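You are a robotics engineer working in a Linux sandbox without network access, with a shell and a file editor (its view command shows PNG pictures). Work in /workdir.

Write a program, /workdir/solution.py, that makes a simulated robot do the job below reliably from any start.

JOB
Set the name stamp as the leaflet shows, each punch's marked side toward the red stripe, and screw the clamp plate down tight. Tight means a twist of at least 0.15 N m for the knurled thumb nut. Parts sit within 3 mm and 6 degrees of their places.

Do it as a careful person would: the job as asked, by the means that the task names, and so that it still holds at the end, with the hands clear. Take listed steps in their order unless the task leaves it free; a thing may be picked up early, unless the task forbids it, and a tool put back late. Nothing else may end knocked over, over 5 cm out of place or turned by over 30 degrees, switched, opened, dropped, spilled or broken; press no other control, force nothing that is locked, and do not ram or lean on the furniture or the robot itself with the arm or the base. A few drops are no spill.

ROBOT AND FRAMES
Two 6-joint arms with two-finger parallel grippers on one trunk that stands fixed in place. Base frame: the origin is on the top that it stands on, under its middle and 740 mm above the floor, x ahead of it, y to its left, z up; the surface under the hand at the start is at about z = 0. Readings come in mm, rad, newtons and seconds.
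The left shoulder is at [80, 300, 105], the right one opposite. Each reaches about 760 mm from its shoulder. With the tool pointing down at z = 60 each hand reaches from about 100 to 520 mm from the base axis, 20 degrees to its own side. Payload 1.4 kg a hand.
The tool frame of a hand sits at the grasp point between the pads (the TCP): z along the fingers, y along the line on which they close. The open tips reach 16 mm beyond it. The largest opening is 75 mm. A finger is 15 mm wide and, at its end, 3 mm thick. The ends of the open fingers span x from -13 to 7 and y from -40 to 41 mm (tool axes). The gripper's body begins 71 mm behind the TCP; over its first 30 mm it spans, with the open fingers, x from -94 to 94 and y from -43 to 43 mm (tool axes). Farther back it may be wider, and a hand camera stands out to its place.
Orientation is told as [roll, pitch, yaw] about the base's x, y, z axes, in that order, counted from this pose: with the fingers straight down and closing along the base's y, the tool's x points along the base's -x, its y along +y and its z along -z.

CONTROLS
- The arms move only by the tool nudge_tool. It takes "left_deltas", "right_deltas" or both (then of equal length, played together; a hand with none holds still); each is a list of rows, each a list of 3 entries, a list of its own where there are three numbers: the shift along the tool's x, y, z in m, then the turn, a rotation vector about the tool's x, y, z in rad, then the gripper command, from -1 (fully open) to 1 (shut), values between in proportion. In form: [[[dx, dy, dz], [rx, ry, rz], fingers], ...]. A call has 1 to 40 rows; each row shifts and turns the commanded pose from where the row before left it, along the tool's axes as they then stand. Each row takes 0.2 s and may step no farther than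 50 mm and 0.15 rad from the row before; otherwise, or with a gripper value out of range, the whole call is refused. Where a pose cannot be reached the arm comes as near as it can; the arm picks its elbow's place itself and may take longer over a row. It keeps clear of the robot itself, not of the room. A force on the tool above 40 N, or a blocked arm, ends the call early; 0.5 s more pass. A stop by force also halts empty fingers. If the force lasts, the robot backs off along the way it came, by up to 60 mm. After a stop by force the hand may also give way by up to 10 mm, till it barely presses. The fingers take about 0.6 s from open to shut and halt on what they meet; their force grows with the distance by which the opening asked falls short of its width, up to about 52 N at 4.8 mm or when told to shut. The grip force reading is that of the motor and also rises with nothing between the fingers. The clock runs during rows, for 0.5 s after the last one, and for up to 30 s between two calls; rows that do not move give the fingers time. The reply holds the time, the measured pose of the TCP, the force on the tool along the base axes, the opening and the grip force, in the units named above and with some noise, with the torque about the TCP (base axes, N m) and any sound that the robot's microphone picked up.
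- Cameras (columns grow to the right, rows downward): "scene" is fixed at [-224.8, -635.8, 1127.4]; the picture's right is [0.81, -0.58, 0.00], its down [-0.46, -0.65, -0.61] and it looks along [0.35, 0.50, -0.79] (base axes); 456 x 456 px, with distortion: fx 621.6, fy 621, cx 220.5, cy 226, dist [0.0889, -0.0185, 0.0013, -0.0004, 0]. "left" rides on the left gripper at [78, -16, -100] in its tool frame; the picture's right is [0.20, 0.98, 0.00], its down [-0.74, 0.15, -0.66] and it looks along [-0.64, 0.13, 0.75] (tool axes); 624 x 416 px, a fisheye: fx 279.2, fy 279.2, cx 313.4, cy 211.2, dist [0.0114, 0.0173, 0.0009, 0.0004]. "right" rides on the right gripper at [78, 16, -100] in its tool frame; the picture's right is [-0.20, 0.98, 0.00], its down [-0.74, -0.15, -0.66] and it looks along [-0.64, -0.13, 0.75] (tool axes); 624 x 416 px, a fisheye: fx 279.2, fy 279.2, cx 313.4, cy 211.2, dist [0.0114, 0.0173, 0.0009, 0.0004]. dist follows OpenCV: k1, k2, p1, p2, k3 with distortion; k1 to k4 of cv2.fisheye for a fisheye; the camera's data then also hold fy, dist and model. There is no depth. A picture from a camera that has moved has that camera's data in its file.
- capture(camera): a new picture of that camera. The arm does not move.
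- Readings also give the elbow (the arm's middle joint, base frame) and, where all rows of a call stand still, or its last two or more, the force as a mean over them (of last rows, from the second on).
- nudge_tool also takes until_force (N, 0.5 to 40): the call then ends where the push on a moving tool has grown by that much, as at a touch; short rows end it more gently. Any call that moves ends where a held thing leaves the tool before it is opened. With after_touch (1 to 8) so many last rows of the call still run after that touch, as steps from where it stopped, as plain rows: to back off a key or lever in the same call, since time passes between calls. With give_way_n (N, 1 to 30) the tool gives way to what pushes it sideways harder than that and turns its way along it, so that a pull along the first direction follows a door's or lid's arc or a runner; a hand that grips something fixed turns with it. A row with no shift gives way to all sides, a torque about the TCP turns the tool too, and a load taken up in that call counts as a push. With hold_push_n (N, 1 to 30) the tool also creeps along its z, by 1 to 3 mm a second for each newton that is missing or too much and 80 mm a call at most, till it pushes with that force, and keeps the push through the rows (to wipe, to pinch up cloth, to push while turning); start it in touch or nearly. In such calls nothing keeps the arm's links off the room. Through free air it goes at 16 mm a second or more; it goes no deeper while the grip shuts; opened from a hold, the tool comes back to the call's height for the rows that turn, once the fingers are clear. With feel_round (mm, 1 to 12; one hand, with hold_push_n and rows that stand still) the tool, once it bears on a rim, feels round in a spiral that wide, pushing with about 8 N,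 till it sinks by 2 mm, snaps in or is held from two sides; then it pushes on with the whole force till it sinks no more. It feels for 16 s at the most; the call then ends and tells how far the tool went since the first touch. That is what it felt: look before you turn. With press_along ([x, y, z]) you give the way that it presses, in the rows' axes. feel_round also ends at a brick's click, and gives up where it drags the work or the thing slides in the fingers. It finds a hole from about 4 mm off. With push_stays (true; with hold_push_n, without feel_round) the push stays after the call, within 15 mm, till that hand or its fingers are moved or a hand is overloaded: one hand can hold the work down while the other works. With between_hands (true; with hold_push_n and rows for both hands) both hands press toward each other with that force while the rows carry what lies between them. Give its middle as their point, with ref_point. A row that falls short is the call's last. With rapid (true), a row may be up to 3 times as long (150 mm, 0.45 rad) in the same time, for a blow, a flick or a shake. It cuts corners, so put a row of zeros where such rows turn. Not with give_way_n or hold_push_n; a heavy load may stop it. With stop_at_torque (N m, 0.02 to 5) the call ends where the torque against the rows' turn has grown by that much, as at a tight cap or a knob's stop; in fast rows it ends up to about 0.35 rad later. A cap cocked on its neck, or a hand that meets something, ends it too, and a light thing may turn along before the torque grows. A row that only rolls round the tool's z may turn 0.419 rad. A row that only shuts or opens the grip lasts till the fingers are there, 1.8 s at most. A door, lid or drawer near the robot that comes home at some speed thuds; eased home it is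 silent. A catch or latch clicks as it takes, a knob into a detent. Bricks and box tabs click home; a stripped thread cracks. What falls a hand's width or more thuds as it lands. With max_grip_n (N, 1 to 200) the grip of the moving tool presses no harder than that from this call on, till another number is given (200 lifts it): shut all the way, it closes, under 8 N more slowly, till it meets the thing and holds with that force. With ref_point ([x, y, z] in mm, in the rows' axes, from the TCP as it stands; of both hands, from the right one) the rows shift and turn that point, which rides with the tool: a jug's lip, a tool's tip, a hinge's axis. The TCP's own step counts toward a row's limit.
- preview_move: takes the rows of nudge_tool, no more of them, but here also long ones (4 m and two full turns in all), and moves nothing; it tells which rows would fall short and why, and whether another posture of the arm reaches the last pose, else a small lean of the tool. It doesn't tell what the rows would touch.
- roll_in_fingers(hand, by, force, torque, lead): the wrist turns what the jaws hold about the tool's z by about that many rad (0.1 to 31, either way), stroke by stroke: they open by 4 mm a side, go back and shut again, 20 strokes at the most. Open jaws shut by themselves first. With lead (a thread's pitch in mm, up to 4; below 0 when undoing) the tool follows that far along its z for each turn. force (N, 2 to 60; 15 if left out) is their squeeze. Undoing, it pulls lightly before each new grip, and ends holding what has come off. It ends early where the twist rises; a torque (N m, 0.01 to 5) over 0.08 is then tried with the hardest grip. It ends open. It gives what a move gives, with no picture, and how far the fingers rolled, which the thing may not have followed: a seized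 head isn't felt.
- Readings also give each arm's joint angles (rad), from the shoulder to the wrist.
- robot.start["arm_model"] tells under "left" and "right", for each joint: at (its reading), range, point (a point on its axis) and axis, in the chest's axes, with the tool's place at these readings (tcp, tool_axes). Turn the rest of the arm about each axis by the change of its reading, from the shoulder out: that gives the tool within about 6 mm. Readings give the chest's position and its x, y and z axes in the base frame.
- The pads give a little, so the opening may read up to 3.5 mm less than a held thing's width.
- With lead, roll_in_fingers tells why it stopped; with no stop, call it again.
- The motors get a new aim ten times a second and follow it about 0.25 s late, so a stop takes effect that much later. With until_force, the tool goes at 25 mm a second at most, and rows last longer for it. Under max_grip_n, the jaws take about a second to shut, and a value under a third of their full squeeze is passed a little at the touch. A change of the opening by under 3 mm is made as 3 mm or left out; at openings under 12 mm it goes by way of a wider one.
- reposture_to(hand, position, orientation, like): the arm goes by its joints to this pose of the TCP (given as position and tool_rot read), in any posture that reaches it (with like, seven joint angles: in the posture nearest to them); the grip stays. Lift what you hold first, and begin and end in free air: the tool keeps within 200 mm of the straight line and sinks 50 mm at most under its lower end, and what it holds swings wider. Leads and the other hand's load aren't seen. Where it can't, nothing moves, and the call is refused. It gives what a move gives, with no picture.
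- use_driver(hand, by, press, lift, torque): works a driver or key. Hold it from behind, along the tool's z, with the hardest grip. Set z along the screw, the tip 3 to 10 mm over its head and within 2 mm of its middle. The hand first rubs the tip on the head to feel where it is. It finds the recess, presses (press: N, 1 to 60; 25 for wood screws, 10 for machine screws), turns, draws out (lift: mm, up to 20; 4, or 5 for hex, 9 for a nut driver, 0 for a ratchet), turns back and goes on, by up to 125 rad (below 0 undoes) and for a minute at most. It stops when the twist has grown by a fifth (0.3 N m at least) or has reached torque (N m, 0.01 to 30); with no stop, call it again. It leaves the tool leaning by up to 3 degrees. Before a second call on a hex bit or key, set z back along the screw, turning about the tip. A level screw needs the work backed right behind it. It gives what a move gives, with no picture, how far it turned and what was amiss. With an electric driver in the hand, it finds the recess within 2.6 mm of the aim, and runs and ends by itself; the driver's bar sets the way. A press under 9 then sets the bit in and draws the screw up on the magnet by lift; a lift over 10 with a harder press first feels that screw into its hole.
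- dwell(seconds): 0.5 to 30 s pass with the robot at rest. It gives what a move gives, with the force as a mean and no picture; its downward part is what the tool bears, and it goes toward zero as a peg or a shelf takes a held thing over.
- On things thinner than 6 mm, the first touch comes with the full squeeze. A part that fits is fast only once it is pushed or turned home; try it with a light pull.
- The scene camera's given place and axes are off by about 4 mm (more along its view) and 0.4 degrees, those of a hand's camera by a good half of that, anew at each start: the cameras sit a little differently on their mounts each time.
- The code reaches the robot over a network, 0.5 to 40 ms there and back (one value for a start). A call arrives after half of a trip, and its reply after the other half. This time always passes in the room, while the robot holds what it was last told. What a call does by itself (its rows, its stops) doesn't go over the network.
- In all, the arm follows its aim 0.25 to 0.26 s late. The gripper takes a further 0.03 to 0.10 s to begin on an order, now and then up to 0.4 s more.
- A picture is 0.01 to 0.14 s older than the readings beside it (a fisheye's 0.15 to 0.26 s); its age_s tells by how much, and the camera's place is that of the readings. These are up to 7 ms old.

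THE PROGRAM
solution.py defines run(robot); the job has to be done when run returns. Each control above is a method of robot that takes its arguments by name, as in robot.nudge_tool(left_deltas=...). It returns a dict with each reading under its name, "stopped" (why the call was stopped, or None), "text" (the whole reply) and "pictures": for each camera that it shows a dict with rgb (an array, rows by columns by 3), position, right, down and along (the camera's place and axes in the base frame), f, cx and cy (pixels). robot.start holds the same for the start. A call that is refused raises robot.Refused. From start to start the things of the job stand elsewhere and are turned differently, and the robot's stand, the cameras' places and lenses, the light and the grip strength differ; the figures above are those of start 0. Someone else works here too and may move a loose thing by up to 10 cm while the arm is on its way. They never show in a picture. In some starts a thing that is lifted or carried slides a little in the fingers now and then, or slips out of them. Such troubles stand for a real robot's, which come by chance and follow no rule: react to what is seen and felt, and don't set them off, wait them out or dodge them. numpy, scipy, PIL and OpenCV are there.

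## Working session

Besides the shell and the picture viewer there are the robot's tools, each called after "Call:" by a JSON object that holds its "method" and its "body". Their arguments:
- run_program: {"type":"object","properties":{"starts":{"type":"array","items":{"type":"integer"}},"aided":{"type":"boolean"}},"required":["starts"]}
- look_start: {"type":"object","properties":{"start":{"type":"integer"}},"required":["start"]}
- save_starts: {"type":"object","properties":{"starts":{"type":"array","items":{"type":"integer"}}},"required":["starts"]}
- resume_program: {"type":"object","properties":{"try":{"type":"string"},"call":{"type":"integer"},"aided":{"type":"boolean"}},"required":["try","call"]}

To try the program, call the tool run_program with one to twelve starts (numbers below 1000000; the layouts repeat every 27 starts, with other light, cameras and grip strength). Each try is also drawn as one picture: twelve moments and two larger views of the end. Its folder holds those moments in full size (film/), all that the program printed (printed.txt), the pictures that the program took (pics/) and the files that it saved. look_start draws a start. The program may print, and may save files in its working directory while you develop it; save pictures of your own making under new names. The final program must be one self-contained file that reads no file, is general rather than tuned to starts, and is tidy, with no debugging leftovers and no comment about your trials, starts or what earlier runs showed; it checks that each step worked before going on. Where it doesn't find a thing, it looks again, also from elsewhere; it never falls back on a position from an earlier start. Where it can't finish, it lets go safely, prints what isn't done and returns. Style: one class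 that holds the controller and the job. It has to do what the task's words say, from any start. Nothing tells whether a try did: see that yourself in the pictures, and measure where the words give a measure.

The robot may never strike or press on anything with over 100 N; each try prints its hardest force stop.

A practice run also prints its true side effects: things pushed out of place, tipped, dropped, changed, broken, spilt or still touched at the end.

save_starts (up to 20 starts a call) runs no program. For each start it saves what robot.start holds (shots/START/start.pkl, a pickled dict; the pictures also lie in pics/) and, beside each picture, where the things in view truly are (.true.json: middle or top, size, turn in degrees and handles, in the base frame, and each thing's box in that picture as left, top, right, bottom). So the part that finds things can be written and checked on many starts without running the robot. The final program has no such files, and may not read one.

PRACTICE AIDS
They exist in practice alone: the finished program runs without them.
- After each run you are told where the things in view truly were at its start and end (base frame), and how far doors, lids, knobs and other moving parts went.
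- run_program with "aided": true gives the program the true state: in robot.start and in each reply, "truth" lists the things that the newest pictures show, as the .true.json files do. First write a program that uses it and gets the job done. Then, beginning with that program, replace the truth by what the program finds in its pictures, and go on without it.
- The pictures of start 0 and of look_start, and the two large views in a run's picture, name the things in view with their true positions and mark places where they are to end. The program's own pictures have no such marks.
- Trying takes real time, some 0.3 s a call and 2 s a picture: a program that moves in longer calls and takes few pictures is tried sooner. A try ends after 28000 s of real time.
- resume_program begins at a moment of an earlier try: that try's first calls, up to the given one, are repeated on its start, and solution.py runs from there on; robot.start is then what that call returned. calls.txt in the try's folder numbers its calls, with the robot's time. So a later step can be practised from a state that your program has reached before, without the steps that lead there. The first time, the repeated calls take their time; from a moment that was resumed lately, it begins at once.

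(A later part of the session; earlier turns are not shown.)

```bash
cd /workdir && ls -la . src dev && cat build.sh && cat src/a_head.py src/b_geometry.py
```

```text
.:
total 56
drwxr-xr-x  9 agent agent 4096 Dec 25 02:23 .
drwxr-xr-x 22 root  root  4096 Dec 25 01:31 ..
-rw-r--r--  1 agent agent   45 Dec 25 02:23 build.sh
drwxr-xr-x  3 agent agent 4096 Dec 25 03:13 dev
-rw-r--r--  1 agent agent  528 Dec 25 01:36 mont.py
drwxr-xr-x  2 agent agent 4096 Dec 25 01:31 pics
drwxr-xr-x 20 agent agent 4096 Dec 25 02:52 runs
drwxr-xr-x 29 agent agent 4096 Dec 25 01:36 shots
-rw-r--r--  1 agent agent 7309 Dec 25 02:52 solution.py
drwxr-xr-x  2 agent agent 4096 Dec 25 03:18 src
drwxr-xr-x  3 agent agent 4096 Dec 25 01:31 start0
-rw-r--r--  1 agent agent  637 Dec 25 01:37 tr.py
drwxr-xr-x  2 agent agent 4096 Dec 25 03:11 v

dev:
total 178400
drwxr-xr-x 3 agent agent      4096 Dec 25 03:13 .
drwxr-xr-x 9 agent agent      4096 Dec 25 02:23 ..
drwxr-xr-x 2 agent agent      4096 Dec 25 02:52 __pycache__
-rw-r--r-- 1 agent agent 174222993 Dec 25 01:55 ba.pkl
-rw-r--r-- 1 agent agent      6089 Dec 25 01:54 ba.py
-rw-r--r-- 1 agent agent      1376 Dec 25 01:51 cam.py
-rw-r--r-- 1 agent agent      1687 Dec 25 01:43 ctl.py
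-rw-r--r-- 1 agent agent      1093 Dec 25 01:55 err.py
-rw-r--r-- 1 agent agent      1941 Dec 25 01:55 err2.py
-rw-r--r-- 1 agent agent      2968 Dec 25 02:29 ex.py
-rw-r--r-- 1 agent agent       361 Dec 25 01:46 fr.py
-rw-r--r-- 1 agent agent       873 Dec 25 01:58 hv.py
-rw-r--r-- 1 agent agent     40500 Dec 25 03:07 job.py
-rw-r--r-- 1 agent agent      1571 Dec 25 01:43 kin.py
-rw-r--r-- 1 agent agent       589 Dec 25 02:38 lay.py
-rw-r--r-- 1 agent agent      2036 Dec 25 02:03 lf.py
-rw-r--r-- 1 agent agent      4586 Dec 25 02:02 pf.py
-rw-r--r-- 1 agent agent      1469 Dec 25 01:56 pv.py
-rw-r--r-- 1 agent agent      2534 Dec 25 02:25 rp.py
-rw-r--r-- 1 agent agent       512 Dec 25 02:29 sheet.py
-rw-r--r-- 1 agent agent      1146 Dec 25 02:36 t1.py
-rw-r--r-- 1 agent agent      1231 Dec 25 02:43 t2.py
-rw-r--r-- 1 agent agent       705 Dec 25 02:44 t3.py
-rw-r--r-- 1 agent agent      1510 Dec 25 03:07 t4.py
-rw-r--r-- 1 agent agent      1069 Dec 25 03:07 t5.py
-rw-r--r-- 1 agent agent      1663 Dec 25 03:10 t6.py
-rw-r--r-- 1 agent agent      1411 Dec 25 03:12 t7.py
-rw-r--r-- 1 agent agent       783 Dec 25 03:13 t8.py
-rw-r--r-- 1 agent agent   8298704 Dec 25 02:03 tex.pkl

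src:
total 76
drwxr-xr-x 2 agent agent  4096 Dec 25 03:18 .
drwxr-xr-x 9 agent agent  4096 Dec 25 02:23 ..
-rw-r--r-- 1 agent agent  5266 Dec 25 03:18 a_head.py
-rw-r--r-- 1 agent agent  9386 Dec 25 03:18 b_geometry.py
-rw-r--r-- 1 agent agent  8143 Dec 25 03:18 c_motion.py
-rw-r--r-- 1 agent agent 19760 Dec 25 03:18 d_vision.py
-rw-r--r-- 1 agent agent  4478 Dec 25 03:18 e_room.py
-rw-r--r-- 1 agent agent 11209 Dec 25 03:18 f_search.py
cd /workdir; cat src/[a-z]_*.py > dev/job.py
"""Sets the name stamp: the punches into the holder, the clamp plate on top, both nuts tight.

Lengths are in mm, angles in rad. Places are kept in the frame of the felt mat: its origin is on
the table under the mat's middle, x points away from the robot, y to the left and z up. The arms'
readings are too far off for this job, so every hand picture is matched to the edges of the mat,
the holder and the plate, and that match keeps a model of each arm calibrated.
"""
from types import SimpleNamespace

import cv2
import numpy as np
from numpy.linalg import inv, norm
from scipy import ndimage
from scipy.spatial.transform import Rotation
from scipy.special import expit

X, Y, Z = np.eye(3)

# The job. Each line: the x of its row on the holder, and its letters from right to left.
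LINES = ((15, "DIVRASHA"), (-15, "BRASS"))
SEATS = [(row, index) for row, (_, letters) in enumerate(LINES) for index in range(len(letters))]
PITCH = 19.0
TIGHT = 0.15

# The station. Sizes come as half lengths in x and y.
MAT, MAT_TOP = (159.3, 369.2), 9.2
HOLDER, HOLDER_TOP, HOLDER_X = (31.2, 128.1), 27.5, 30.0
POCKET, POCKET_FLOOR = (9.15, 7.6), 16.5
STUD_Y, STUD_TOP = 112.0, 43.0
PLATE, PLATE_THICK, PLATE_X, REST_TOP = (28.22, 127.25), 6.0, -85.0, 19.4
SLOTS = ((15, (6.74, 75.15)), (-15, (6.74, 46.64)))
LEAFLET_HALF, LEAFLET_LEAN = 210.0, 0.53
NUT_RADIUS, NUT_HIGH, THREAD, THREAD_START = 12.4, 10.7, 1.25, 40.3

# A punch: the origin is under its foot and its marked side faces -y. Boxes: half x, half y, z, z.
FOOT, SHANK = (7.3, 8.8, 0.0, 11.0), (7.5, 5.8, 11.0, 30.0)
FACE_Z, MARK_Z, GRIP_Z = 31.25, 20.0, 22.5
STROKES = {
    "A": [[(-4, -4.1), (0, 4.2), (4, -4.1)], [(-2.5, -1.65), (2.5, -1.65)]],
    "B": [[(-4.1, .2), (2.5, .1), (3.5, 2.8), (1.6, 4.2), (-4.1, 4.2), (-4.1, -4.2), (2, -4.2),
           (4.2, -2.9), (3.2, .5)]],
    "D": [[(-4.1, -4.2), (-4.1, 4.2), (.85, 4.2), (4.1, 2.2), (4.1, -2.2), (.85, -4.2),
           (-4.1, -4.2)]],
    "E": [[(4.1, 4.2), (-4.1, 4.2), (-4.1, -4.2), (4.1, -4.2)], [(-4.1, 0), (2.1, 0)]],
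    "H": [[(-4.1, -4.2), (-4.1, 4.2)], [(4.1, -4.2), (4.1, 4.2)], [(-4.1, 0), (4.1, 0)]],
    "I": [[(0, -4.2), (0, 4.2)], [(-2.1, 4.2), (2.1, 4.2)], [(-2.1, -4.2), (2.1, -4.2)]],
    "K": [[(-4, -4.1), (-4, 4.1)], [(4, 4.1), (-3.9, -.9)], [(-1.2, .9), (4, -4.1)]],
    "L": [[(-4.1, 4.1), (-4.1, -4.2), (4, -4.2)]],
    "R": [[(-4.1, -4.1), (-4.1, 4.2), (2, 4.2), (4.2, 2.6), (3.1, -.1), (-4.1, -.5)],
          [(-.2, -.3), (3.9, -4.1)]],
    "S": [[(3.9, 3.1), (1.8, 4.3), (-2, 4.3), (-4.1, 2.8), (-3.6, .75), (3.6, -.75), (4.1, -2.8),
           (2, -4.3), (-1.8, -4.3), (-3.9, -3.1)]],
    "V": [[(-4, 4.2), (0, -4.1), (4, 4.2)]],
}
SYMMETRIC = "HIS"

# The channels that are made of each picture. PLAIN is low only for dark grey, as on a punch.
LIGHT, GREEN, PLAIN, YELLOW = range(4)

# An arm: the step to each joint and its axis, from the shoulder out, then the step to the TCP.
LINKS = ((0, 0, 105), (20, 0, 0), (0, 0, 264), (-60, 0, 245), (0, 0, 74.5), (0, 0, 0))
AXES = (Z, Y, Y, Y, X, Z)
TCP = np.array([44, 0, 165.8])
LOW = np.array([-2.58, -1.536, 0.035, -1.536, -1.536, -2.059])
HIGH = np.array([2.58, 2.059, 3.054, 1.536, 1.536, 2.059])
STIFFNESS = np.array([80, 80, 80, 10, 10, 10])
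DOWN = np.diag([-1.0, 1, -1, 1])

# Spread of an arm's calibration: base twist, joint zeros, sag, slack, tool twist, local twist.
ARM_SPREAD = np.array([15, 15, 8, .02, .025, .03] + [.03] * 6 + [0, .01, .01, .015, .015, 0]
                      + [.002] * 6 + [3, 3, 3, .01, .01, .01] + [.4, .4, .4, .002, .002, .002])
ARM_SLACK = np.array([-.003, -.001, 0, -.002, -.003, -.004])
# How far a joint's aim has to lead it: friction, friction per load, offset, offset per load.
LEAD = np.array([[9, 0, 0, 0], [0, 19, 0, 2], [4, 14, 0, 2],
                 [14, 0, 0, 20], [14, 20, 0, 35], [14, 0, 0, 0]]) * 1e-3

# The hand in the tool frame, as cross-sections (z, x from, x to, y from, y to). A finger's y counts
# from its pad; the camera's is that of the left hand.
FINGER = ((16, -6, 7, 0, 2.5), (2, -18, 7.5, 0, 4.5), (-22, -38, 8.5, 0, 11), (-42, -60, 9.5, 0, 18),
          (-58, -94, 11, 0, 25), (-72, -94, 11, 0, 25))
PALM = ((-60, -94, 11, -47, 47), (-92, -94, 11, -47, 47))
WRIST = ((-92, -78, -10, -35, 35), (-205, -78, -10, -35, 35))
CAMERA = ((-93, 68, 96, -31, -1), (-105, 0, 96, -31, -1), (-135, -10, 85, -31, -1))
# The edges that a finger shows its camera: from, to, the side that is not finger.
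FINGER_EDGES = (((7, 2, 14), (7.5, 4, 2), Y), ((7.5, 3.9, -2), (9, 11.2, -30), Y),
                ((6, .8, 14.8), (6, 2, 14.8), X + Z), ((5, .6, 16), (-5, .6, 16), -Y),
                ((-9, .35, 12), (-36, 1.5, -20), -Y))

# The height map that keeps the hands off things: its half size, and how much its layers are grown.
RELIEF_SPAN = np.array([460, 720])
RELIEF_GROWTH = np.array([0, 2, 4, 7, 12])
# Hands and what they carry travel above this height, which nothing on the table reaches.
CEILING = 49.0

# How wide the fingers open for each kind of thing, and between which gaps they hold it.
OPENING = {"punch": 27.0, "nut": 39.0, "plate": 75.0}
HOLD = {"punch": (8.5, 19), "nut": (21, 28), "plate": (52, 59)}
# What it costs to put a thing down and grasp it anew, on the scale of StampSetter.effort.
REGRASP = 12.0


def pose(shift=(0, 0, 0), turn=(0, 0, 0)):
    """Rigid transforms from shifts and rotation vectors; leading axes broadcast."""
    shift, turn = np.broadcast_arrays(np.array(shift, float), np.array(turn, float))
    out = np.zeros(shift.shape[:-1] + (4, 4))
    out[..., :3, :3] = Rotation.from_rotvec(turn.reshape(-1, 3).copy()).as_matrix().reshape(
        shift.shape + (3,))
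    out[..., :3, 3] = shift
    out[..., 3, 3] = 1
    return out


def turned(axis, angle):
    return pose(turn=np.multiply.outer(angle, axis))


def twisted(six):
    return pose(six[..., :3], six[..., 3:])


def twist(m):
    """Shift and rotation vector of rigid transforms, the reverse of twisted."""
    turn = Rotation.from_matrix(m[..., :3, :3].reshape(-1, 3, 3)).as_rotvec()
    return np.concatenate([m[..., :3, 3], turn.reshape(m.shape[:-2] + (3,))], -1)


def moved(m, points):
    return np.asarray(points, float) @ np.swapaxes(m[..., :3, :3], -1, -2) + m[..., None, :3, 3]


def about(point, change):
    """A change of pose that is given about a point instead of the origin."""
    return pose(point) @ change @ pose(-point)


def heading(m):
    return np.arctan2(m[..., 1, 0], m[..., 0, 0])


def grid(*axes):
    """All combinations of the given values, one a row."""
    return np.stack(np.meshgrid(*axes, indexing="ij"), -1).reshape(-1, len(axes)).astype(float)


def box(place, half_x, half_y, bottom, top):
    """A box as the pose of its middle and its half lengths."""
    return place @ pose((0, 0, (bottom + top) / 2)), np.array([half_x, half_y, (top - bottom) / 2])


def corners(solid):
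    return moved(solid[0], grid((-1, 1), (-1, 1), (-1, 1)) * solid[1])


def skin(sections, step):
    """Points on the surface through a row of cross-sections, one array for each stretch."""
    stretches = []
    for a, b in zip(sections, sections[1:]):
        points = []
        for z, x0, x1, y0, y1 in np.linspace(a, b, int(abs(b[0] - a[0]) / step) + 2):
            xs, ys = (np.linspace(p, q, int((q - p) / step) + 2) for p, q in ((x0, x1), (y0, y1)))
            points += [grid(xs, (y0, y1), z), grid((x0, x1), ys[1:-1], z)]
        stretches.append(np.vstack(points))
    return stretches


def chain(q):
    """The frames of an arm's joints and of its tool, from the foot of the arm."""
    frames = [np.eye(4)]
    for i, (link, axis) in enumerate(zip(LINKS, AXES)):
        frames.append(frames[-1] @ pose(link, np.multiply.outer(q[..., i], axis)))
    return frames[1:] + [frames[-1] @ pose(TCP)]


def joints_for(tool):
    """The joint angles, elbow up, for tool poses; NaN where they are out of reach."""
    wrist = tool[..., :3, 3] - tool[..., :3, :3] @ TCP - LINKS[0]
    swing = np.arctan2(wrist[..., 1], wrist[..., 0])
    r = turned(Z, -swing) @ tool
    pitch = np.arctan2(r[..., 0, 2], r[..., 2, 2]) % (2 * np.pi)
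    out = np.hypot(wrist[..., 0], wrist[..., 1]) - LINKS[1][0] - LINKS[4][2] * np.sin(pitch)
    up = wrist[..., 2] - LINKS[4][2] * np.cos(pitch)
    upper, fore = norm(LINKS[2]), norm(LINKS[3])
    cosine = (out ** 2 + up ** 2 - upper ** 2 - fore ** 2) / (2 * upper * fore)
    bend = np.arccos(np.where(abs(cosine) < 1, cosine, np.nan))
    shoulder = np.arctan2(out, up) - np.arctan2(fore * np.sin(bend), upper + fore * np.cos(bend))
    elbow = bend - np.arctan2(LINKS[3][0], LINKS[3][2])
    return np.stack([swing, shoulder, elbow, pitch - shoulder - elbow,
                     -np.arcsin(r[..., 1, 2]), np.arctan2(r[..., 1, 0], r[..., 1, 1])], -1)


def torques(q, point, force):
    """The torque about each joint, in N m, of a force at a point of the tool."""
    frames = chain(q)
    at = moved(frames[-1], [point])[..., 0, :]
    return np.stack([np.cross(f[..., :3, :3] @ axis, at - f[..., :3, 3]) @ force
                     for f, axis in zip(frames, AXES)], -1) / 1000


def load(q):
    """The lever of the hand's weight about each joint, in units of 300 mm."""
    return torques(q, (-44, 0, -110), Z) / 0.3


def eased(count):
    """Fractions of a way for so many rows, slow at both ends."""
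    return (1 - np.cos(np.linspace(0, np.pi, max(int(count), 1) + 1)[1:])) / 2


def camera_pose(picture):
    axes = np.column_stack([picture["right"], picture["down"], picture["along"]])
    return pose(picture["position"], Rotation.from_matrix(axes).as_rotvec())


def pixels(lens, points):
    """Columns and rows of points that are given in the camera's axes."""
    x, y, z = np.moveaxis(points, -1, 0)
    k = lens["dist"]
    if lens["model"] == "fisheye":
        radius = np.hypot(x, y) + 1e-9
        angle = np.minimum(np.arctan2(radius, z), 1.8)
        scale = angle * np.polyval([k[3], k[2], k[1], k[0], 1], angle ** 2) / radius
    else:
        scale = np.polyval([k[4], k[1], k[0], 1], (x * x + y * y) / z ** 2) / z
    return np.stack([lens["f"] * x * scale + lens["cx"], lens["fy"] * y * scale + lens["cy"]], -1)


def project(view, points):
    return pixels(view.lens, (points - view.pose[:3, 3]) @ view.pose[:3, :3])


def sample(image, where, outside=0.0):
    """An image's values at columns and rows."""
    return ndimage.map_coordinates(image, [where[..., 1], where[..., 0]], order=1, cval=outside)


def edge(start, end, side, channel, step=4.0, fine=False):
    """Points along an edge as rows: place, direction, the side on which the channel is higher,
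    the channel, and whether the edge is too near to others for a wide search."""
    length = norm(np.subtract(end, start))
    points = np.linspace(start, end, max(3, int(length / step)))
    rest = np.r_[np.subtract(end, start) / length, side, channel, fine]
    return np.hstack([points, np.tile(rest, (len(points), 1))])


def rectangle(middle, half, inward, channel, trim, **options):
    """The edges of a level rectangle; inward is 1 where the channel is higher inside, else -1."""
    return np.vstack([edge(middle + out * far - along * (long - trim),
                           middle + out * far + along * (long - trim),
                           -inward * out, channel, **options)
                      for axis, along, far, long in ((X, Y, *half), (Y, X, *half[::-1]))
                      for out in (axis, -axis)])


def stroke_image(letter, points, blur):
    """How white a punch's mirrored letter is at points of its face."""
    a, b = (np.array([p for line in STROKES[letter] for p in line[part]]) * (-1, 1)
            for part in (slice(None, -1), slice(1, None)))
    offset = points[..., None, :2] - a
    along = np.clip((offset * (b - a)).sum(-1) / ((b - a) ** 2).sum(-1), 0, 1)
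    return expit((1 - norm(offset - along[..., None] * (b - a), axis=-1).min(-1)) / blur)


def best_place(points, image, patches, angles):
    """Where a pattern of weighted rectangles (weight, x, y, half x, half y) best fits a top view."""
    cell = points[1, 0, 0] - points[0, 0, 0]
    reach = int(max(np.hypot(abs(x) + a, abs(y) + b) for _, x, y, a, b in patches) / cell)
    steps = cell * np.arange(-reach, reach + 1)
    scores = []
    for angle in angles:
        local = moved(turned(Z, -angle), grid(steps, steps, 0))
        pattern = sum(weight * (abs(local[:, 0] - x) < a) * (abs(local[:, 1] - y) < b)
                      for weight, x, y, a, b in patches).reshape(len(steps), -1)
        scores.append(cv2.filter2D(image.astype(np.float32), -1, pattern / abs(pattern).sum(),
                                   borderType=cv2.BORDER_CONSTANT))
    turn, *at = np.unravel_index(np.argmax(scores), np.shape(scores))
    return pose(points[tuple(at)], angles[turn] * Z)


def plane(xs, ys, z):
    return grid(xs, ys, z).reshape(len(xs), len(ys), 3)


def hand_poses(points, yaws, leans, back=0.0):
    """Tool poses that point at given places from above. A lean tips the hand to its camera's side."""
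    return (pose(points, np.multiply.outer(yaws, Z)) @ DOWN @ turned(Y, -np.radians(leans))
            @ pose(np.multiply.outer(back, -Z)))


def body(kind):
    """Points along the edges of a punch or a nut."""
    if kind == "nut":
        return moved(turned(Z, np.radians(np.arange(0, 360, 12))),
                     grid(NUT_RADIUS, 0, (0, NUT_HIGH / 2, NUT_HIGH))).reshape(-1, 3)
    steps = grid(*[np.linspace(-1, 1, 5)] * 3)
    steps = steps[(abs(steps) == 1).sum(1) >= 2]
    return np.vstack([moved(place, steps * half)
                      for place, half in (box(np.eye(4), *part) for part in (FOOT, SHANK))])


def resting(kind, tilts):
    """Poses of a thing that touches the ground with its middle over the origin, for given tilts
    in degrees about x and y."""
    turns = pose(turn=np.radians(np.c_[tilts, np.zeros(len(tilts))]))
    points = moved(turns, body(kind))
    return pose(-np.c_[points[..., :2].mean(1), points[..., 2].min(1)]) @ turns


def grasps_of(kind):
    """The ways to grasp a punch or a nut, as tool poses in its frame."""
    if kind == "nut":
        yaws, leans, backs = grid(np.radians(np.arange(0, 360, 10)), range(-40, 41, 10), (0, 3)).T
        return hand_poses(6 * Z, yaws, leans, backs + 11.5)
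    leans = np.r_[-120:-60:15, -60:61:5, 75:121:15]
    yaws, leans, backs = grid(np.pi / 2 * np.arange(4), leans, (0, 4)).T
    # The grasp sits a little aside, so that the fingers pass the neighbour in the holder.
    aside = np.where((abs(np.cos(yaws)) > 0.5) & (abs(leans) < 35), -3.0, 0.0)
    return hand_poses(GRIP_Z * Z + np.outer(aside, X), yaws, leans, backs + 10)
```

```bash
cd /workdir && cat src/c_motion.py
```

```text
class StampSetter:
    """The controller of both arms, and the job."""

    def __init__(self, robot):
        self.robot = robot
        self.arms = [self.new_arm("left", 1), self.new_arm("right", -1)]
        self.base = np.eye(4)
        self.holder = pose((HOLDER_X, 0, 0))
        self.plate = self.new_thing("plate", pose((PLATE_X, 0, REST_TOP)))
        self.plate_is_landmark = True
        self.patterns = self.letter_patterns()
        self.leaflet = SimpleNamespace(pose=pose((MAT[0] + 10, 0, 0), LEAFLET_LEAN * Y), half=500)
        self.things, self.views, self.reads = [], [], []
        self.random = np.random.default_rng(0)

    def new_thing(self, kind, place):
        """A punch's letter is None till it is read; sided tells that its marked side is known."""
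        return SimpleNamespace(kind=kind, pose=place, letter=None, match=0.0, sided=False,
                               seat=None, grasp=None, tries=0)

    # The arms' models

    def new_arm(self, name, side):
        start = self.robot.start
        arm = SimpleNamespace(
            name=name, side=side, foot=pose((60, 300 * side, 0)), way=np.zeros(6), held=None,
            model=np.r_[np.zeros(18), ARM_SLACK, np.zeros(12)], doubt=np.diag(ARM_SPREAD ** 2),
            lead=LEAD.copy(), lead_doubt=np.tile(np.eye(4) * 3e-3 ** 2, (6, 1, 1)),
            push=np.zeros(6), opening=75.0, astray=True, parked=False, outlooks=None)
        self.read(arm, start)
        arm.aim = arm.last_look = arm.q
        arm.camera = inv(arm.foot @ chain(arm.q)[-1]) @ camera_pose(start["pictures"][name])
        return arm

    def read(self, arm, reply):
        turn = Rotation.from_euler("xyz", reply[arm.name + "_tool_rot"]).as_rotvec()
        arm.q = joints_for(inv(arm.foot) @ pose(reply[arm.name + "_position"], turn) @ DOWN)
        arm.gap = reply[arm.name + "_finger_gap"]
        arm.reply = reply

    def joint_errors(self, model, q, way):
        """By how much the links truly stand beyond the motors' readings."""
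        return model[..., 6:12] + model[..., 12:18] * load(q) + model[..., 18:24] * way

    def mounts(self, arm, model):
        """The true pose of an arm's foot, and the offset of its tool."""
        return (self.base @ arm.foot @ twisted(model[..., :6]),
                twisted(model[..., 24:30] + model[..., 30:]))

    def links(self, arm):
        return arm.q + self.joint_errors(arm.model, arm.q, arm.way)

    def tool(self, arm, links=None, model=None):
        """The true pose of the tool, as it stands or at the given link angles."""
        model = arm.model if model is None else model
        if links is None:
            links = arm.q + self.joint_errors(model, arm.q, arm.way)
        foot, offset = self.mounts(arm, model)
        return foot @ chain(links)[-1] @ offset

    def links_for(self, arm, tool, margin=0.05):
        """The link angles for true tool poses; NaN where a joint would be near its limit."""
        foot, offset = self.mounts(arm, arm.model)
        links = joints_for(inv(foot) @ tool @ inv(offset))
        q = links - arm.model[6:12]
        return np.where(((q > LOW + margin) & (q < HIGH - margin)).all(-1)[..., None], links, np.nan)

    def lead_terms(self, q, way):
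        weight = load(q)
        return np.stack([way, way * abs(weight), np.ones_like(weight), weight], -1)

    def learn_lead(self, arm, joints):
        """Learns from how far the given joints came to rest behind their aims."""
        terms = self.lead_terms(arm.q, arm.way)
        for j in np.flatnonzero(joints):
            doubt = arm.lead_doubt[j] + np.diag([1e-3, 0, 1.5e-3, 0]) ** 2
            gain = doubt @ terms[j] / (terms[j] @ doubt @ terms[j] + 2e-3 ** 2)
            arm.lead[j] += gain * np.clip(arm.aim[j] - arm.q[j] - terms[j] @ arm.lead[j], -.02, .02)
            arm.lead_doubt[j] = doubt - np.outer(gain, terms[j] @ doubt)

    # Motion

    def send(self, arm, aims, **options):
        """Plays joint aims as rows. Tells whether they all ran."""
        tools = chain(np.vstack([arm.aim, aims]))[-1]
        steps = twist(inv(tools[:-1]) @ tools[1:])
        splits = np.maximum(norm(steps[:, :3], axis=1) / 45, norm(steps[:, 3:], axis=1) / 0.14)
        splits /= 3 if options.get("rapid") else 1
        aims = np.vstack([np.linspace(a, b, int(n) + 2)[1:]
                          for a, b, n in zip(np.vstack([arm.aim, aims]), aims, splits)])
        for first in range(0, len(aims), 40):
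            part = aims[first:first + 40]
            tools = chain(np.vstack([arm.aim, part]))[-1]
            rows = [[(step[:3] / 1000).tolist(), step[3:].tolist(), 1 - arm.opening / 37.5]
                    for step in twist(inv(tools[:-1]) @ tools[1:])]
            reply = self.robot.nudge_tool(**{arm.name + "_deltas": rows}, **options)
            self.read(arm, reply)
            arm.aim, arm.parked = part[-1], False
            if reply["stopped"] or any("out of reach" in key for key in reply):
                arm.aim, arm.push, arm.astray = arm.q, np.zeros(6), True
                return False
        return True

    def drive(self, arm, path, free=True, push=(0, 0, 0), **options):
        """Takes the links along a path. Each joint's aim leads it by its friction, and by what
        it takes to push with the given force. A move that touches something is not free."""
        path = np.atleast_2d(path)
        if np.isnan(path).any():
            raise RuntimeError("a pose is out of reach")
        at, aim, aims, driven = self.links(arm), arm.aim - arm.push, [], np.zeros(6, bool)
        for links in path:
            going = abs(links - at) > 8e-4
            arm.way = np.where(going, np.sign(links - at), arm.way)
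            q = links - self.joint_errors(arm.model, links - arm.model[6:12], arm.way)
            aim = np.where(going, q + (self.lead_terms(q, arm.way) * arm.lead).sum(-1), aim)
            at, driven = np.where(going, links, at), driven | going
            aims.append(aim)
        aims, push = np.array(aims + aims[-1:]), torques(path[-1], 25 * Z, push) / STIFFNESS
        aims += np.linspace(arm.push, push, len(aims))
        arm.push = push
        if not self.send(arm, np.clip(aims, LOW + 0.005, HIGH - 0.005), **options):
            raise RuntimeError(f"the {arm.name} arm was stopped: {arm.reply['stopped']}")
        if free:
            self.learn_lead(arm, driven)

    def straight(self, start, goal, step):
        """Tool poses from one to another, about so many mm apart."""
        way = twist(inv(start) @ goal)
        count = max(norm(way[:3]), 150 * norm(way[3:])) / step + 1
        return start @ twisted(np.multiply.outer(eased(count), way))

    def glide(self, arm, *goals, step=4.0, free=True, **options):
        """Moves the tool in straight lines through the given poses."""
        stops = [self.tool(arm), *goals]
        tools = np.vstack([self.straight(a, b, step) for a, b in zip(stops, stops[1:])])
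        self.drive(arm, self.links_for(arm, tools, margin=0), free, **options)

    def settle(self, arm, goal, within, lever=30.0):
        """Corrects the tool's pose till it is that near to the goal, also at so long a lever."""
        for _ in range(5):
            off = twist(about(-goal[:3, 3], self.tool(arm) @ inv(goal)))
            if norm(off * (1, 1, 0.5, 20, 20, lever)) < within:
                break
            self.drive(arm, self.links_for(arm, goal, margin=0))

    def resync(self, arm):
        """In free air, makes the robot's commanded pose the one that is kept here."""
        tool, (swing, shoulder, elbow, pitch, side, roll) = arm.foot @ chain(arm.aim)[-1], arm.aim
        like = [-arm.side * swing, shoulder, 0, elbow, pitch, np.pi / 2 - arm.side * side,
                -arm.side * roll]
        self.read(arm, self.robot.reposture_to(
            hand=arm.name, position=tool[:3, 3].tolist(), like=[float(v) for v in like],
            orientation=Rotation.from_matrix((tool @ DOWN)[:3, :3]).as_euler("xyz").tolist()))
        arm.astray = False

    def grip(self, arm, opening):
        arm.opening = float(np.clip(opening, 0, 75))
        self.send(arm, [arm.aim] * 2)
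```

```bash
cd /workdir && cat src/d_vision.py
```

```text
    # What stands where

    def ground(self, points):
        return np.where((abs(points[..., :2]) < np.add(MAT, 1)).all(-1), MAT_TOP, 0.0)

    def pocket(self, row, index):
        """The pose of a punch that sits in a pocket."""
        x, letters = LINES[row]
        y = (index - (len(letters) - 1) / 2) * PITCH
        return self.holder @ pose((x, y, POCKET_FLOOR), -np.pi / 2 * Z)

    def boxes_of(self, thing, place=None):
        place = thing.pose if place is None else place
        if thing.kind == "punch":
            return [box(place, *FOOT), box(place, *SHANK[:3], 31)]
        if thing.kind == "plate":
            return [box(place, *PLATE, 0, PLATE_THICK)]
        return [box(place @ turned(Z, angle), NUT_RADIUS, 0.6 * NUT_RADIUS, 0, NUT_HIGH)
                for angle in np.pi / 3 * np.arange(3)]

    def fixtures(self):
        """Boxes around the studs, the plate's rests, the robot's mast and the feet of its arms."""
        solids = [box(self.base, 52, 52, 0, 90), box(self.base, 32, 32, 0, 600)]
        for arm in self.arms:
            foot = self.base @ arm.foot
            solids += [box(foot, 38, 102, 0, 5), box(foot, 45, 45, 0, 150),
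                       box(self.holder @ pose((0, arm.side * STUD_Y, 0)), 4, 4, 28, STUD_TOP),
                       box(pose((PLATE_X, arm.side * 90, 0)), 42, 7, 0, REST_TOP)]
        return solids

    def solids(self, but=()):
        """Boxes around all that stands on the mat and the table."""
        solids = self.fixtures()
        if not any(self.holder is other for other in but):
            solids.append(box(self.holder, *HOLDER, 0, HOLDER_TOP))
        for thing in [self.plate, *self.things]:
            if not any(thing is other for other in but):
                solids += self.boxes_of(thing)
        return solids

    def hidden(self, view, points, solids, grown=0.0):
        """Which points lie behind or in one of the solids, seen from the camera."""
        eye, hit = view.pose[:3, 3], np.zeros(len(points), bool)
        rays = (points - eye).astype(np.float32)
        for place, half in solids:
            start = (eye - place[:3, 3]) @ place[:3, :3]
            along = place[:3, :3].T.astype(np.float32) @ rays.T + 1e-6
            a, b = ((side * (half + grown) - start)[:, None].astype(np.float32) / along
                    for side in (-1, 1))
            enter, leave = np.minimum(a, b).max(0), np.maximum(a, b).min(0)
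            hit |= (enter < leave) & (enter < 0.995) & (leave > 0)
        return hit

    # Pictures

    def hand_points(self, arm, gap, step):
        """Points on the hand in the tool frame, one array for each convex piece."""
        pieces = [(piece + gap / 2 * Y) * (1, side, 1)
                  for piece in skin(FINGER, step) for side in (1, -1)]
        return pieces + skin(PALM, 2 * step) + skin(WRIST, 2 * step)

    def new_view(self, picture, place, arm=None):
        """A picture made ready for measuring, with the hand's own pixels masked."""
        rgb = cv2.GaussianBlur(picture["rgb"].astype(np.float32), (0, 0), 0.6)
        hand = np.zeros(rgb.shape[:2], np.uint8)
        if arm:
            for piece in self.hand_points(arm, arm.gap, 6):
                outline = pixels(picture, moved(inv(arm.camera), piece)).round().astype(np.int32)
                cv2.fillConvexPoly(hand, cv2.convexHull(outline), 1)
            grey = np.median(rgb[ndimage.binary_erosion(hand, iterations=8)], axis=0) + 5
            rgb *= grey.mean() / grey
        red, green, blue = rgb.transpose(2, 0, 1)
        light, top = (red + blue) / 2, np.maximum(np.maximum(red, green), blue)
        colour = (np.maximum(red, green) - np.minimum(red, blue)) / (top + 20)
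        yellow = np.minimum(red, green) - blue - 0.4 * abs(red - green)
        lit = cv2.erode((cv2.blur(top, (5, 5)) > 6).astype(np.float32), np.ones((9, 9)))
        return SimpleNamespace(
            lens=picture, pose=place, lit=lit, clear=lit * (1 - cv2.dilate(hand, np.ones((3, 3)))),
            channels=np.array([light, 200 * (green - red) / (green + red + 20),
                               200 * colour + np.maximum(light - 85, 0) / 1.5,
                               100 * yellow / (top + 20)]))

    def find_edges(self, view, edges, change, reach):
        """Searches across each edge point, so many pixels to both sides, for the steepest rise.
        Gives the pixels, the search directions, which points are in view and which were found."""
        at, ahead, aside = (project(view, moved(change, edges[:, :3] + step / 2))
                            for step in (0, edges[:, 3:6], edges[:, 6:9]))
        across = (ahead - at)[:, ::-1] * (1, -1)
        across *= (np.sign(((aside - at) * across).sum(1)) / (norm(across, axis=1) + 1e-9))[:, None]
        steps = np.arange(-reach - 1, reach + 1.1, 0.5)
        line = at[:, None] + steps[:, None] * across[:, None]
        where = np.broadcast_arrays(edges[:, 9:10], line[..., 1], line[..., 0])
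        profile = ndimage.map_coordinates(view.channels, where, order=1, mode="nearest")
        rise = 2 * ndimage.gaussian_filter1d(profile, 1.5, order=1) * sample(view.clear, line)
        peak = rise[:, 2:-2].argmax(1) + 2
        before, best, after = (rise[np.arange(len(peak)), peak + i] for i in (-1, 0, 1))
        offset = steps[peak] + np.clip((after - before) / (2 * best - before - after + 1e-6), -2, 2) / 4
        seen = sample(view.clear, at) > 0.99
        found = seen & (best > 5) & (best >= before) & (best >= after)
        return at + offset[:, None] * across, across, seen, found

    def align(self, view, edges, pivot, doubt, reaches, six=np.zeros(6)):
        """Fits edges to a picture by a twist about the pivot, whose covariance is the doubt."""
        to_pivot, nudges = inv(pivot), np.vstack([np.zeros(6), 1e-4 * np.eye(6)])
        for reach in reaches:
            change = pivot @ twisted(six) @ to_pivot
            target, across, seen, found = self.find_edges(view, edges, change, reach)
            found &= (edges[:, 10] == 0) | (reach <= 3)
            for width in np.maximum(0.5, reach / np.array([2, 3, 5])):
                at = project(view, moved(pivot @ twisted(six + nudges) @ to_pivot, edges[:, :3]))
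                off = ((at - target) * across).sum(-1)
                slope = (off[1:] - off[0]) / 1e-4
                weighted = slope * found / (1 + (off[0] / width) ** 2) / max(1, reach / 3) ** 2
                left = doubt @ inv(np.eye(6) + weighted @ slope.T @ doubt)
                six = left @ weighted @ (six @ slope - off[0])
        good = found & (abs(off[0]) < 1.2)
        return SimpleNamespace(six=six, doubt=left, change=pivot @ twisted(six) @ to_pivot,
                               seen=seen, good=good, share=good.sum() / max(seen.sum(), 10))

    def placed(self, edges, place):
        turn = place[:3, :3].T
        return np.hstack([moved(place, edges[:, :3]), edges[:, 3:6] @ turn, edges[:, 6:9] @ turn,
                          edges[:, 9:]])

    def mat_edges(self, view):
        edges = rectangle(MAT_TOP * Z, MAT, 1, GREEN, 4, step=8)
        edges[((view.pose[:3, 3] - edges[:, :3]) * edges[:, 6:9]).sum(1) < 0, 2] = 0
        return edges

    def holder_edges(self, view):
        """The holder's outline, and those rims of empty pockets whose wall faces the camera."""
        taken = [thing.seat for thing in self.things]
        edges = [self.placed(rectangle(HOLDER_TOP * Z, HOLDER, 1, LIGHT, 2), self.holder)]
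        for seat in (seat for seat in SEATS if seat not in taken):
            rim = rectangle((HOLDER_TOP - POCKET_FLOOR) * Z, POCKET[::-1], -1, LIGHT, 2.5, fine=True)
            rim = self.placed(rim, self.pocket(*seat))
            sight = rim[:, :3] - view.pose[:3, 3]
            edges.append(rim[(sight * rim[:, 6:9]).sum(1) > (sight ** 2).sum(1) / 700])
        return np.vstack(edges)

    def plate_edges(self, place):
        edges = [rectangle(x * X + PLATE_THICK * Z, half, -1, LIGHT, 2, fine=True)
                 for x, half in SLOTS] + [rectangle(PLATE_THICK * Z, PLATE, 1, LIGHT, 5)]
        return self.placed(np.vstack(edges), place)

    def in_sight(self, view, edges):
        inside = sample(view.lit, project(view, edges[:, :3])) > 0
        return edges[inside][~self.hidden(view, edges[inside, :3] + Z, self.solids())]

    def register(self, arm, view):
        """Finds the camera's true pose from the station's edges and calibrates the arm by it."""
        keep = np.exp(-abs(arm.q - arm.last_look).max() / 0.3)
        fade = np.r_[np.ones(30), np.full(6, keep)]
        arm.model, arm.last_look = arm.model * fade, arm.q
        arm.doubt = arm.doubt * np.outer(fade, fade) + np.diag(ARM_SPREAD ** 2 * (1.0001 - fade ** 2))
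        models = arm.model + np.vstack([np.zeros(36), 1e-4 * np.eye(36)])
        cameras = self.tool(arm, model=models) @ arm.camera
        view.pose = cameras[0]
        slope = twist(inv(cameras[1:]) @ view.pose).T / 1e-4
        doubt = slope @ arm.doubt @ slope.T
        fixed = self.in_sight(view, np.vstack([self.mat_edges(view), self.holder_edges(view)]))
        edges = fixed
        if self.plate_is_landmark:
            edges = np.vstack([fixed, self.in_sight(view, self.plate_edges(self.plate.pose))])
        fit = self.align(view, edges, view.pose, doubt, (7, 3, 2))
        for guess in np.random.default_rng(0).multivariate_normal(np.zeros(6), doubt, 12):
            if fit.share > 0.65:
                break
            fit = max(fit, self.align(view, edges, view.pose, doubt, (30, 20, 14, 7, 3, 2), guess),
                      key=lambda fit: fit.share)
        good, seen = (np.add.reduceat(np.r_[part, 0], [0, len(fixed)]) for part in (fit.good, fit.seen))
        if good[0] > 0.75 * seen[0] > 40 and good[1] < 0.3 * seen[1] and seen[1] > 60:
            self.plate_is_landmark, self.plate.seat = False, None
            return self.register(arm, view)
        view.sure = fit.share > 0.5 and fit.good.sum() > 30
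        view.fit = fit  # DBG
        if view.sure:
            gain = arm.doubt @ slope.T @ inv(doubt)
            arm.doubt -= gain @ (doubt - fit.doubt) @ gain.T
            seen_from = inv(fit.change) @ view.pose
            for _ in range(2):
                arm.model += gain @ twist(inv(seen_from) @ self.tool(arm) @ arm.camera)
            view.pose = seen_from

    def look(self, arm):
        picture = self.robot.capture(camera=arm.name)["pictures"][arm.name]
        view = self.new_view(picture, None, arm)
        if arm.held:
            arm.held.pose = self.tool(arm) @ arm.held.grasp
        self.register(arm, view)
        if arm.held:
            arm.held.pose = self.tool(arm) @ arm.held.grasp
        return view

    def mount_camera(self, arm):
        """Finds where the camera sits on the hand, from the open fingers in the first picture."""
        view = self.new_view(self.robot.start["pictures"][arm.name], arm.camera, arm)
        arm.lens, arm.window = view.lens, cv2.erode(view.clear, np.ones((21, 21)), borderValue=0)
        view.clear = view.lit
        edges = np.vstack([edge(*((np.array([a, b]) + arm.gap / 2 * Y) * (1, side, 1)),
                                out * (1, side, 1), PLAIN, step=2)
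                           for a, b, out in FINGER_EDGES for side in (1, -1)])
        fit = self.align(view, edges, np.eye(4), np.diag([5.0, 4, 6, 0, 0, 0]), (10, 5, 2))
        if fit.share > 0.45:
            arm.camera = inv(fit.change) @ arm.camera

    # Letters

    def letter_patterns(self):
        """Each letter at each turn as seen on a small disc, and the part that its face covers."""
        disc = grid(np.arange(-7, 7.1, 0.7), np.arange(-7, 7.1, 0.7), 0)
        disc = disc[norm(disc, axis=1) < 7.4]
        angles = np.radians(np.arange(0, 360, 6))
        local = moved(turned(Z, -angles), disc)
        face = np.tile((abs(local[..., :2]) < (6.8, 5.7)).all(-1), (len(STROKES), 1))
        face = face / face.sum(1, keepdims=True)
        ink = np.vstack([stroke_image(letter, local, 0.45) for letter in STROKES])
        ink -= (ink * face).sum(1, keepdims=True)
        ink *= face / np.sqrt((ink ** 2 * face).sum(1, keepdims=True))
        return SimpleNamespace(disc=disc, angles=angles, face=face.T, ink=ink.T)

    def guess_letter(self, view, middle):
        """The letter and the pose of the upright punch whose face best matches near a point."""
        patterns, middles = self.patterns, middle + grid(range(-2, 3), range(-2, 3), 0)
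        patches = sample(view.channels[LIGHT], project(view, middles[:, None] + patterns.disc))
        spread = np.sqrt(abs(patches ** 2 @ patterns.face - (patches @ patterns.face) ** 2))
        match = (patches @ patterns.ink / (spread + 2)).reshape(len(middles), len(STROKES), -1)
        at, letter, angle = np.unravel_index(match.argmax(), match.shape)
        place = pose(middles[at] - FACE_Z * Z, patterns.angles[angle] * Z)
        return list(STROKES)[letter], place, match.max()

    def fit_letter(self, view, letter, place):
        """Shifts and turns a punch in the plane of its face till its letter matches the picture.
        Gives the pose and the correlation."""
        points = grid(np.arange(-6.5, 6.6, 0.5), np.arange(-5.5, 5.6, 0.5), FACE_Z)
        ink = stroke_image(letter, points, 0.2 + norm(view.pose[:3, 3] - place[:3, 3]) / 900)
        nudges = twisted(np.vstack([np.zeros(6), np.diag([.2, .2, 0, 0, 0, .04])[[0, 1, 5]]]))
        for _ in range(6):
            at = project(view, moved(place @ nudges, points))
            shown = sample(view.clear, at[0]) > 0.99
            if shown.mean() < 0.35:
                return place, 0.0
            light = sample(view.channels[LIGHT], at[:, shown])
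            terms = np.column_stack([*(light[0] - light[1:]), ink[shown], np.ones(shown.sum())])
            step = np.clip(np.linalg.lstsq(terms, light[0], rcond=None)[0][:3], -4, 4)
            place = place @ pose((.2 * step[0], .2 * step[1], 0), .04 * step[2] * Z)
        return place, np.corrcoef(light[0] + 1e-3 * ink[shown], ink[shown])[0, 1]

    def read_letter(self, view, middle):
        letter, place, match = self.guess_letter(view, middle)
        if match > 0.55:
            letter, place, _ = self.guess_letter(view, place[:3, 3] + FACE_Z * Z)
            place, match = self.fit_letter(view, letter, place)
        return letter, place, match

    def letters_in(self, view):
        """The upright punches that a picture shows from above: letter, pose and correlation."""
        eye, height = view.pose[:3, 3], MAT_TOP + FACE_Z
        span = min(1.4 * (eye[2] - height), 240)
        xs, ys = (np.arange(max(c - span, -half - 70), min(c + span, half + 70))
                  for c, half in zip(eye, MAT))
        points = plane(xs, ys, height)
        at = project(view, points)
        light = sample(view.channels[LIGHT], at).astype(np.float32)
        around = cv2.morphologyEx(light, cv2.MORPH_OPEN, np.ones((6, 6)))
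        white = cv2.blur((light - around) / (around + 40), (10, 10))
        white = cv2.GaussianBlur(white, (0, 0), 2) * sample(view.clear, at)
        peaks = (white == cv2.dilate(white, np.ones((13, 13)))) & (white > 0.15)
        middles = points[peaks][np.argsort(-white[peaks])]
        metal = [box(self.holder, *HOLDER, 0, HOLDER_TOP), *self.boxes_of(self.plate)]
        found = []
        for middle in middles[~self.hidden(view, middles - 12 * Z, metal, 1)][:24]:
            middle = eye + (middle - eye) * (self.ground(middle) + FACE_Z - eye[2]) / (height - eye[2])
            letter, place, match = self.read_letter(view, middle)
            if match > 0.86 and all(norm(place[:3, 3] - other[1][:3, 3]) > 8 for other in found):
                found.append((letter, place, match))
        return found

    def side_contrast(self, view, punch, place, side):
        """How uneven a broad side of an upright punch looks; None where it isn't seen well."""
        points = moved(place, grid(range(-4, 5), side * SHANK[1], MARK_Z + np.arange(-3, 4)))
        sight, at = view.pose[:3, 3] - points[0], project(view, points)
        if (norm(sight) > 280 or side * sight @ place[:3, 1] < 0.45 * norm(sight)
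                or sample(view.clear, at).min() < 0.99
                or self.hidden(view, points[::2], self.solids(but=[punch]), 1.5).any()):
            return None
        light = sample(view.channels[LIGHT], at)
        return light.std() / (light.mean() + 10)

    # Outlines

    def likeness(self, view, kind, but=()):
        """For each pixel, 1 where it has the colour of a punch or a nut and -1 where it hasn't;
        0 where the hand or something known may be seen."""
        known = np.zeros(view.clear.shape, np.uint8)
        for place, half in self.solids(but if kind == "punch" else [*but, self.plate, self.holder]):
            long = np.eye(3)[half.argmax()]
            cuts = np.linspace(-half.max(), half.max(), int(half.max() / 25) + 2)
            for a, b in zip(cuts, cuts[1:]):
                piece = place @ pose((a + b) / 2 * long), half * (1 - long) + (b - a) / 2 * long + 1.5
                outline = project(view, corners(piece))
                if np.ptp(outline, axis=0).max() < 400:
                    cv2.fillConvexPoly(known, cv2.convexHull(outline.round().astype(np.int32)), 1)
        shown = view.clear * (1 - known)
        like = (view.channels[YELLOW] - 15) / 4 if kind == "nut" else (25 - view.channels[PLAIN]) / 8
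        like = np.where(shown > 0, np.clip(like, -1, 1), -1).astype(np.float32)
        return shown * cv2.morphologyEx(like, cv2.MORPH_CLOSE, np.ones((7, 7)))

    def fit_outline(self, views, thing, places, spread=(3, 3, 0, 0, 0, 0.15)):
        """Moves each of some poses till the thing's edges lie within its colour in all views.
        Gives the best pose and the share of the edges that lie within."""
        points, likes = body(thing.kind), [self.likeness(view, thing.kind, [thing]) for view in views]
        gains = [cv2.GaussianBlur(np.minimum(like, 0.3 * like), (0, 0), 1.2) for like in likes]
        middles = moved(places, points).mean(1, keepdims=True)
        for scale in np.repeat([1, 0.6, 0.35, 0.2, 0.1], 2):
            steps = self.random.normal(size=(len(places), max(12, 60 // len(places)), 6))
            steps[:, 0] = 0
            tried = about(middles, twisted(steps * scale * spread)) @ places[:, None]
            at = moved(tried, points)
            scores = sum(sample(gain, project(view, at)).mean(-1) for view, gain in zip(views, gains))
            places = tried[np.arange(len(places)), scores.argmax(1)]
        self.dbg_scores = scores.max(1) / len(views)  # DBG
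        place = places[scores.max(1).argmax()]
        inner = moved(place, 0.9 * points + 0.1 * points.mean(0))
        like = np.concatenate([sample(like, project(view, inner)) for view, like in zip(views, likes)])
        return place, (like > 0).sum() / max((like != 0).sum(), 0.3 * len(like))

    def fit_plate(self, view, place, spread=(2, 2, 0, 0, 0, .02)):
        fit = self.align(view, self.plate_edges(place), place, np.diag(np.square(spread)), (9, 3, 2))
        return fit.change @ place, fit.share

    def measure(self, view, thing):
        """Where a picture shows a thing, near to its noted pose; None if it isn't there."""
        if thing.kind == "plate":
            place, match = self.fit_plate(view, thing.pose)
        elif thing.letter:
            place, match = self.fit_letter(view, thing.letter, thing.pose)
        else:
            place, match = self.fit_outline([view], thing, thing.pose[None])
        self.say("   measure", thing.kind, thing.letter, twist(inv(thing.pose) @ place) * [1, 1, 1, 57, 57, 57], round(match, 2))  # DBG
        return place if match > 0.7 else None
```

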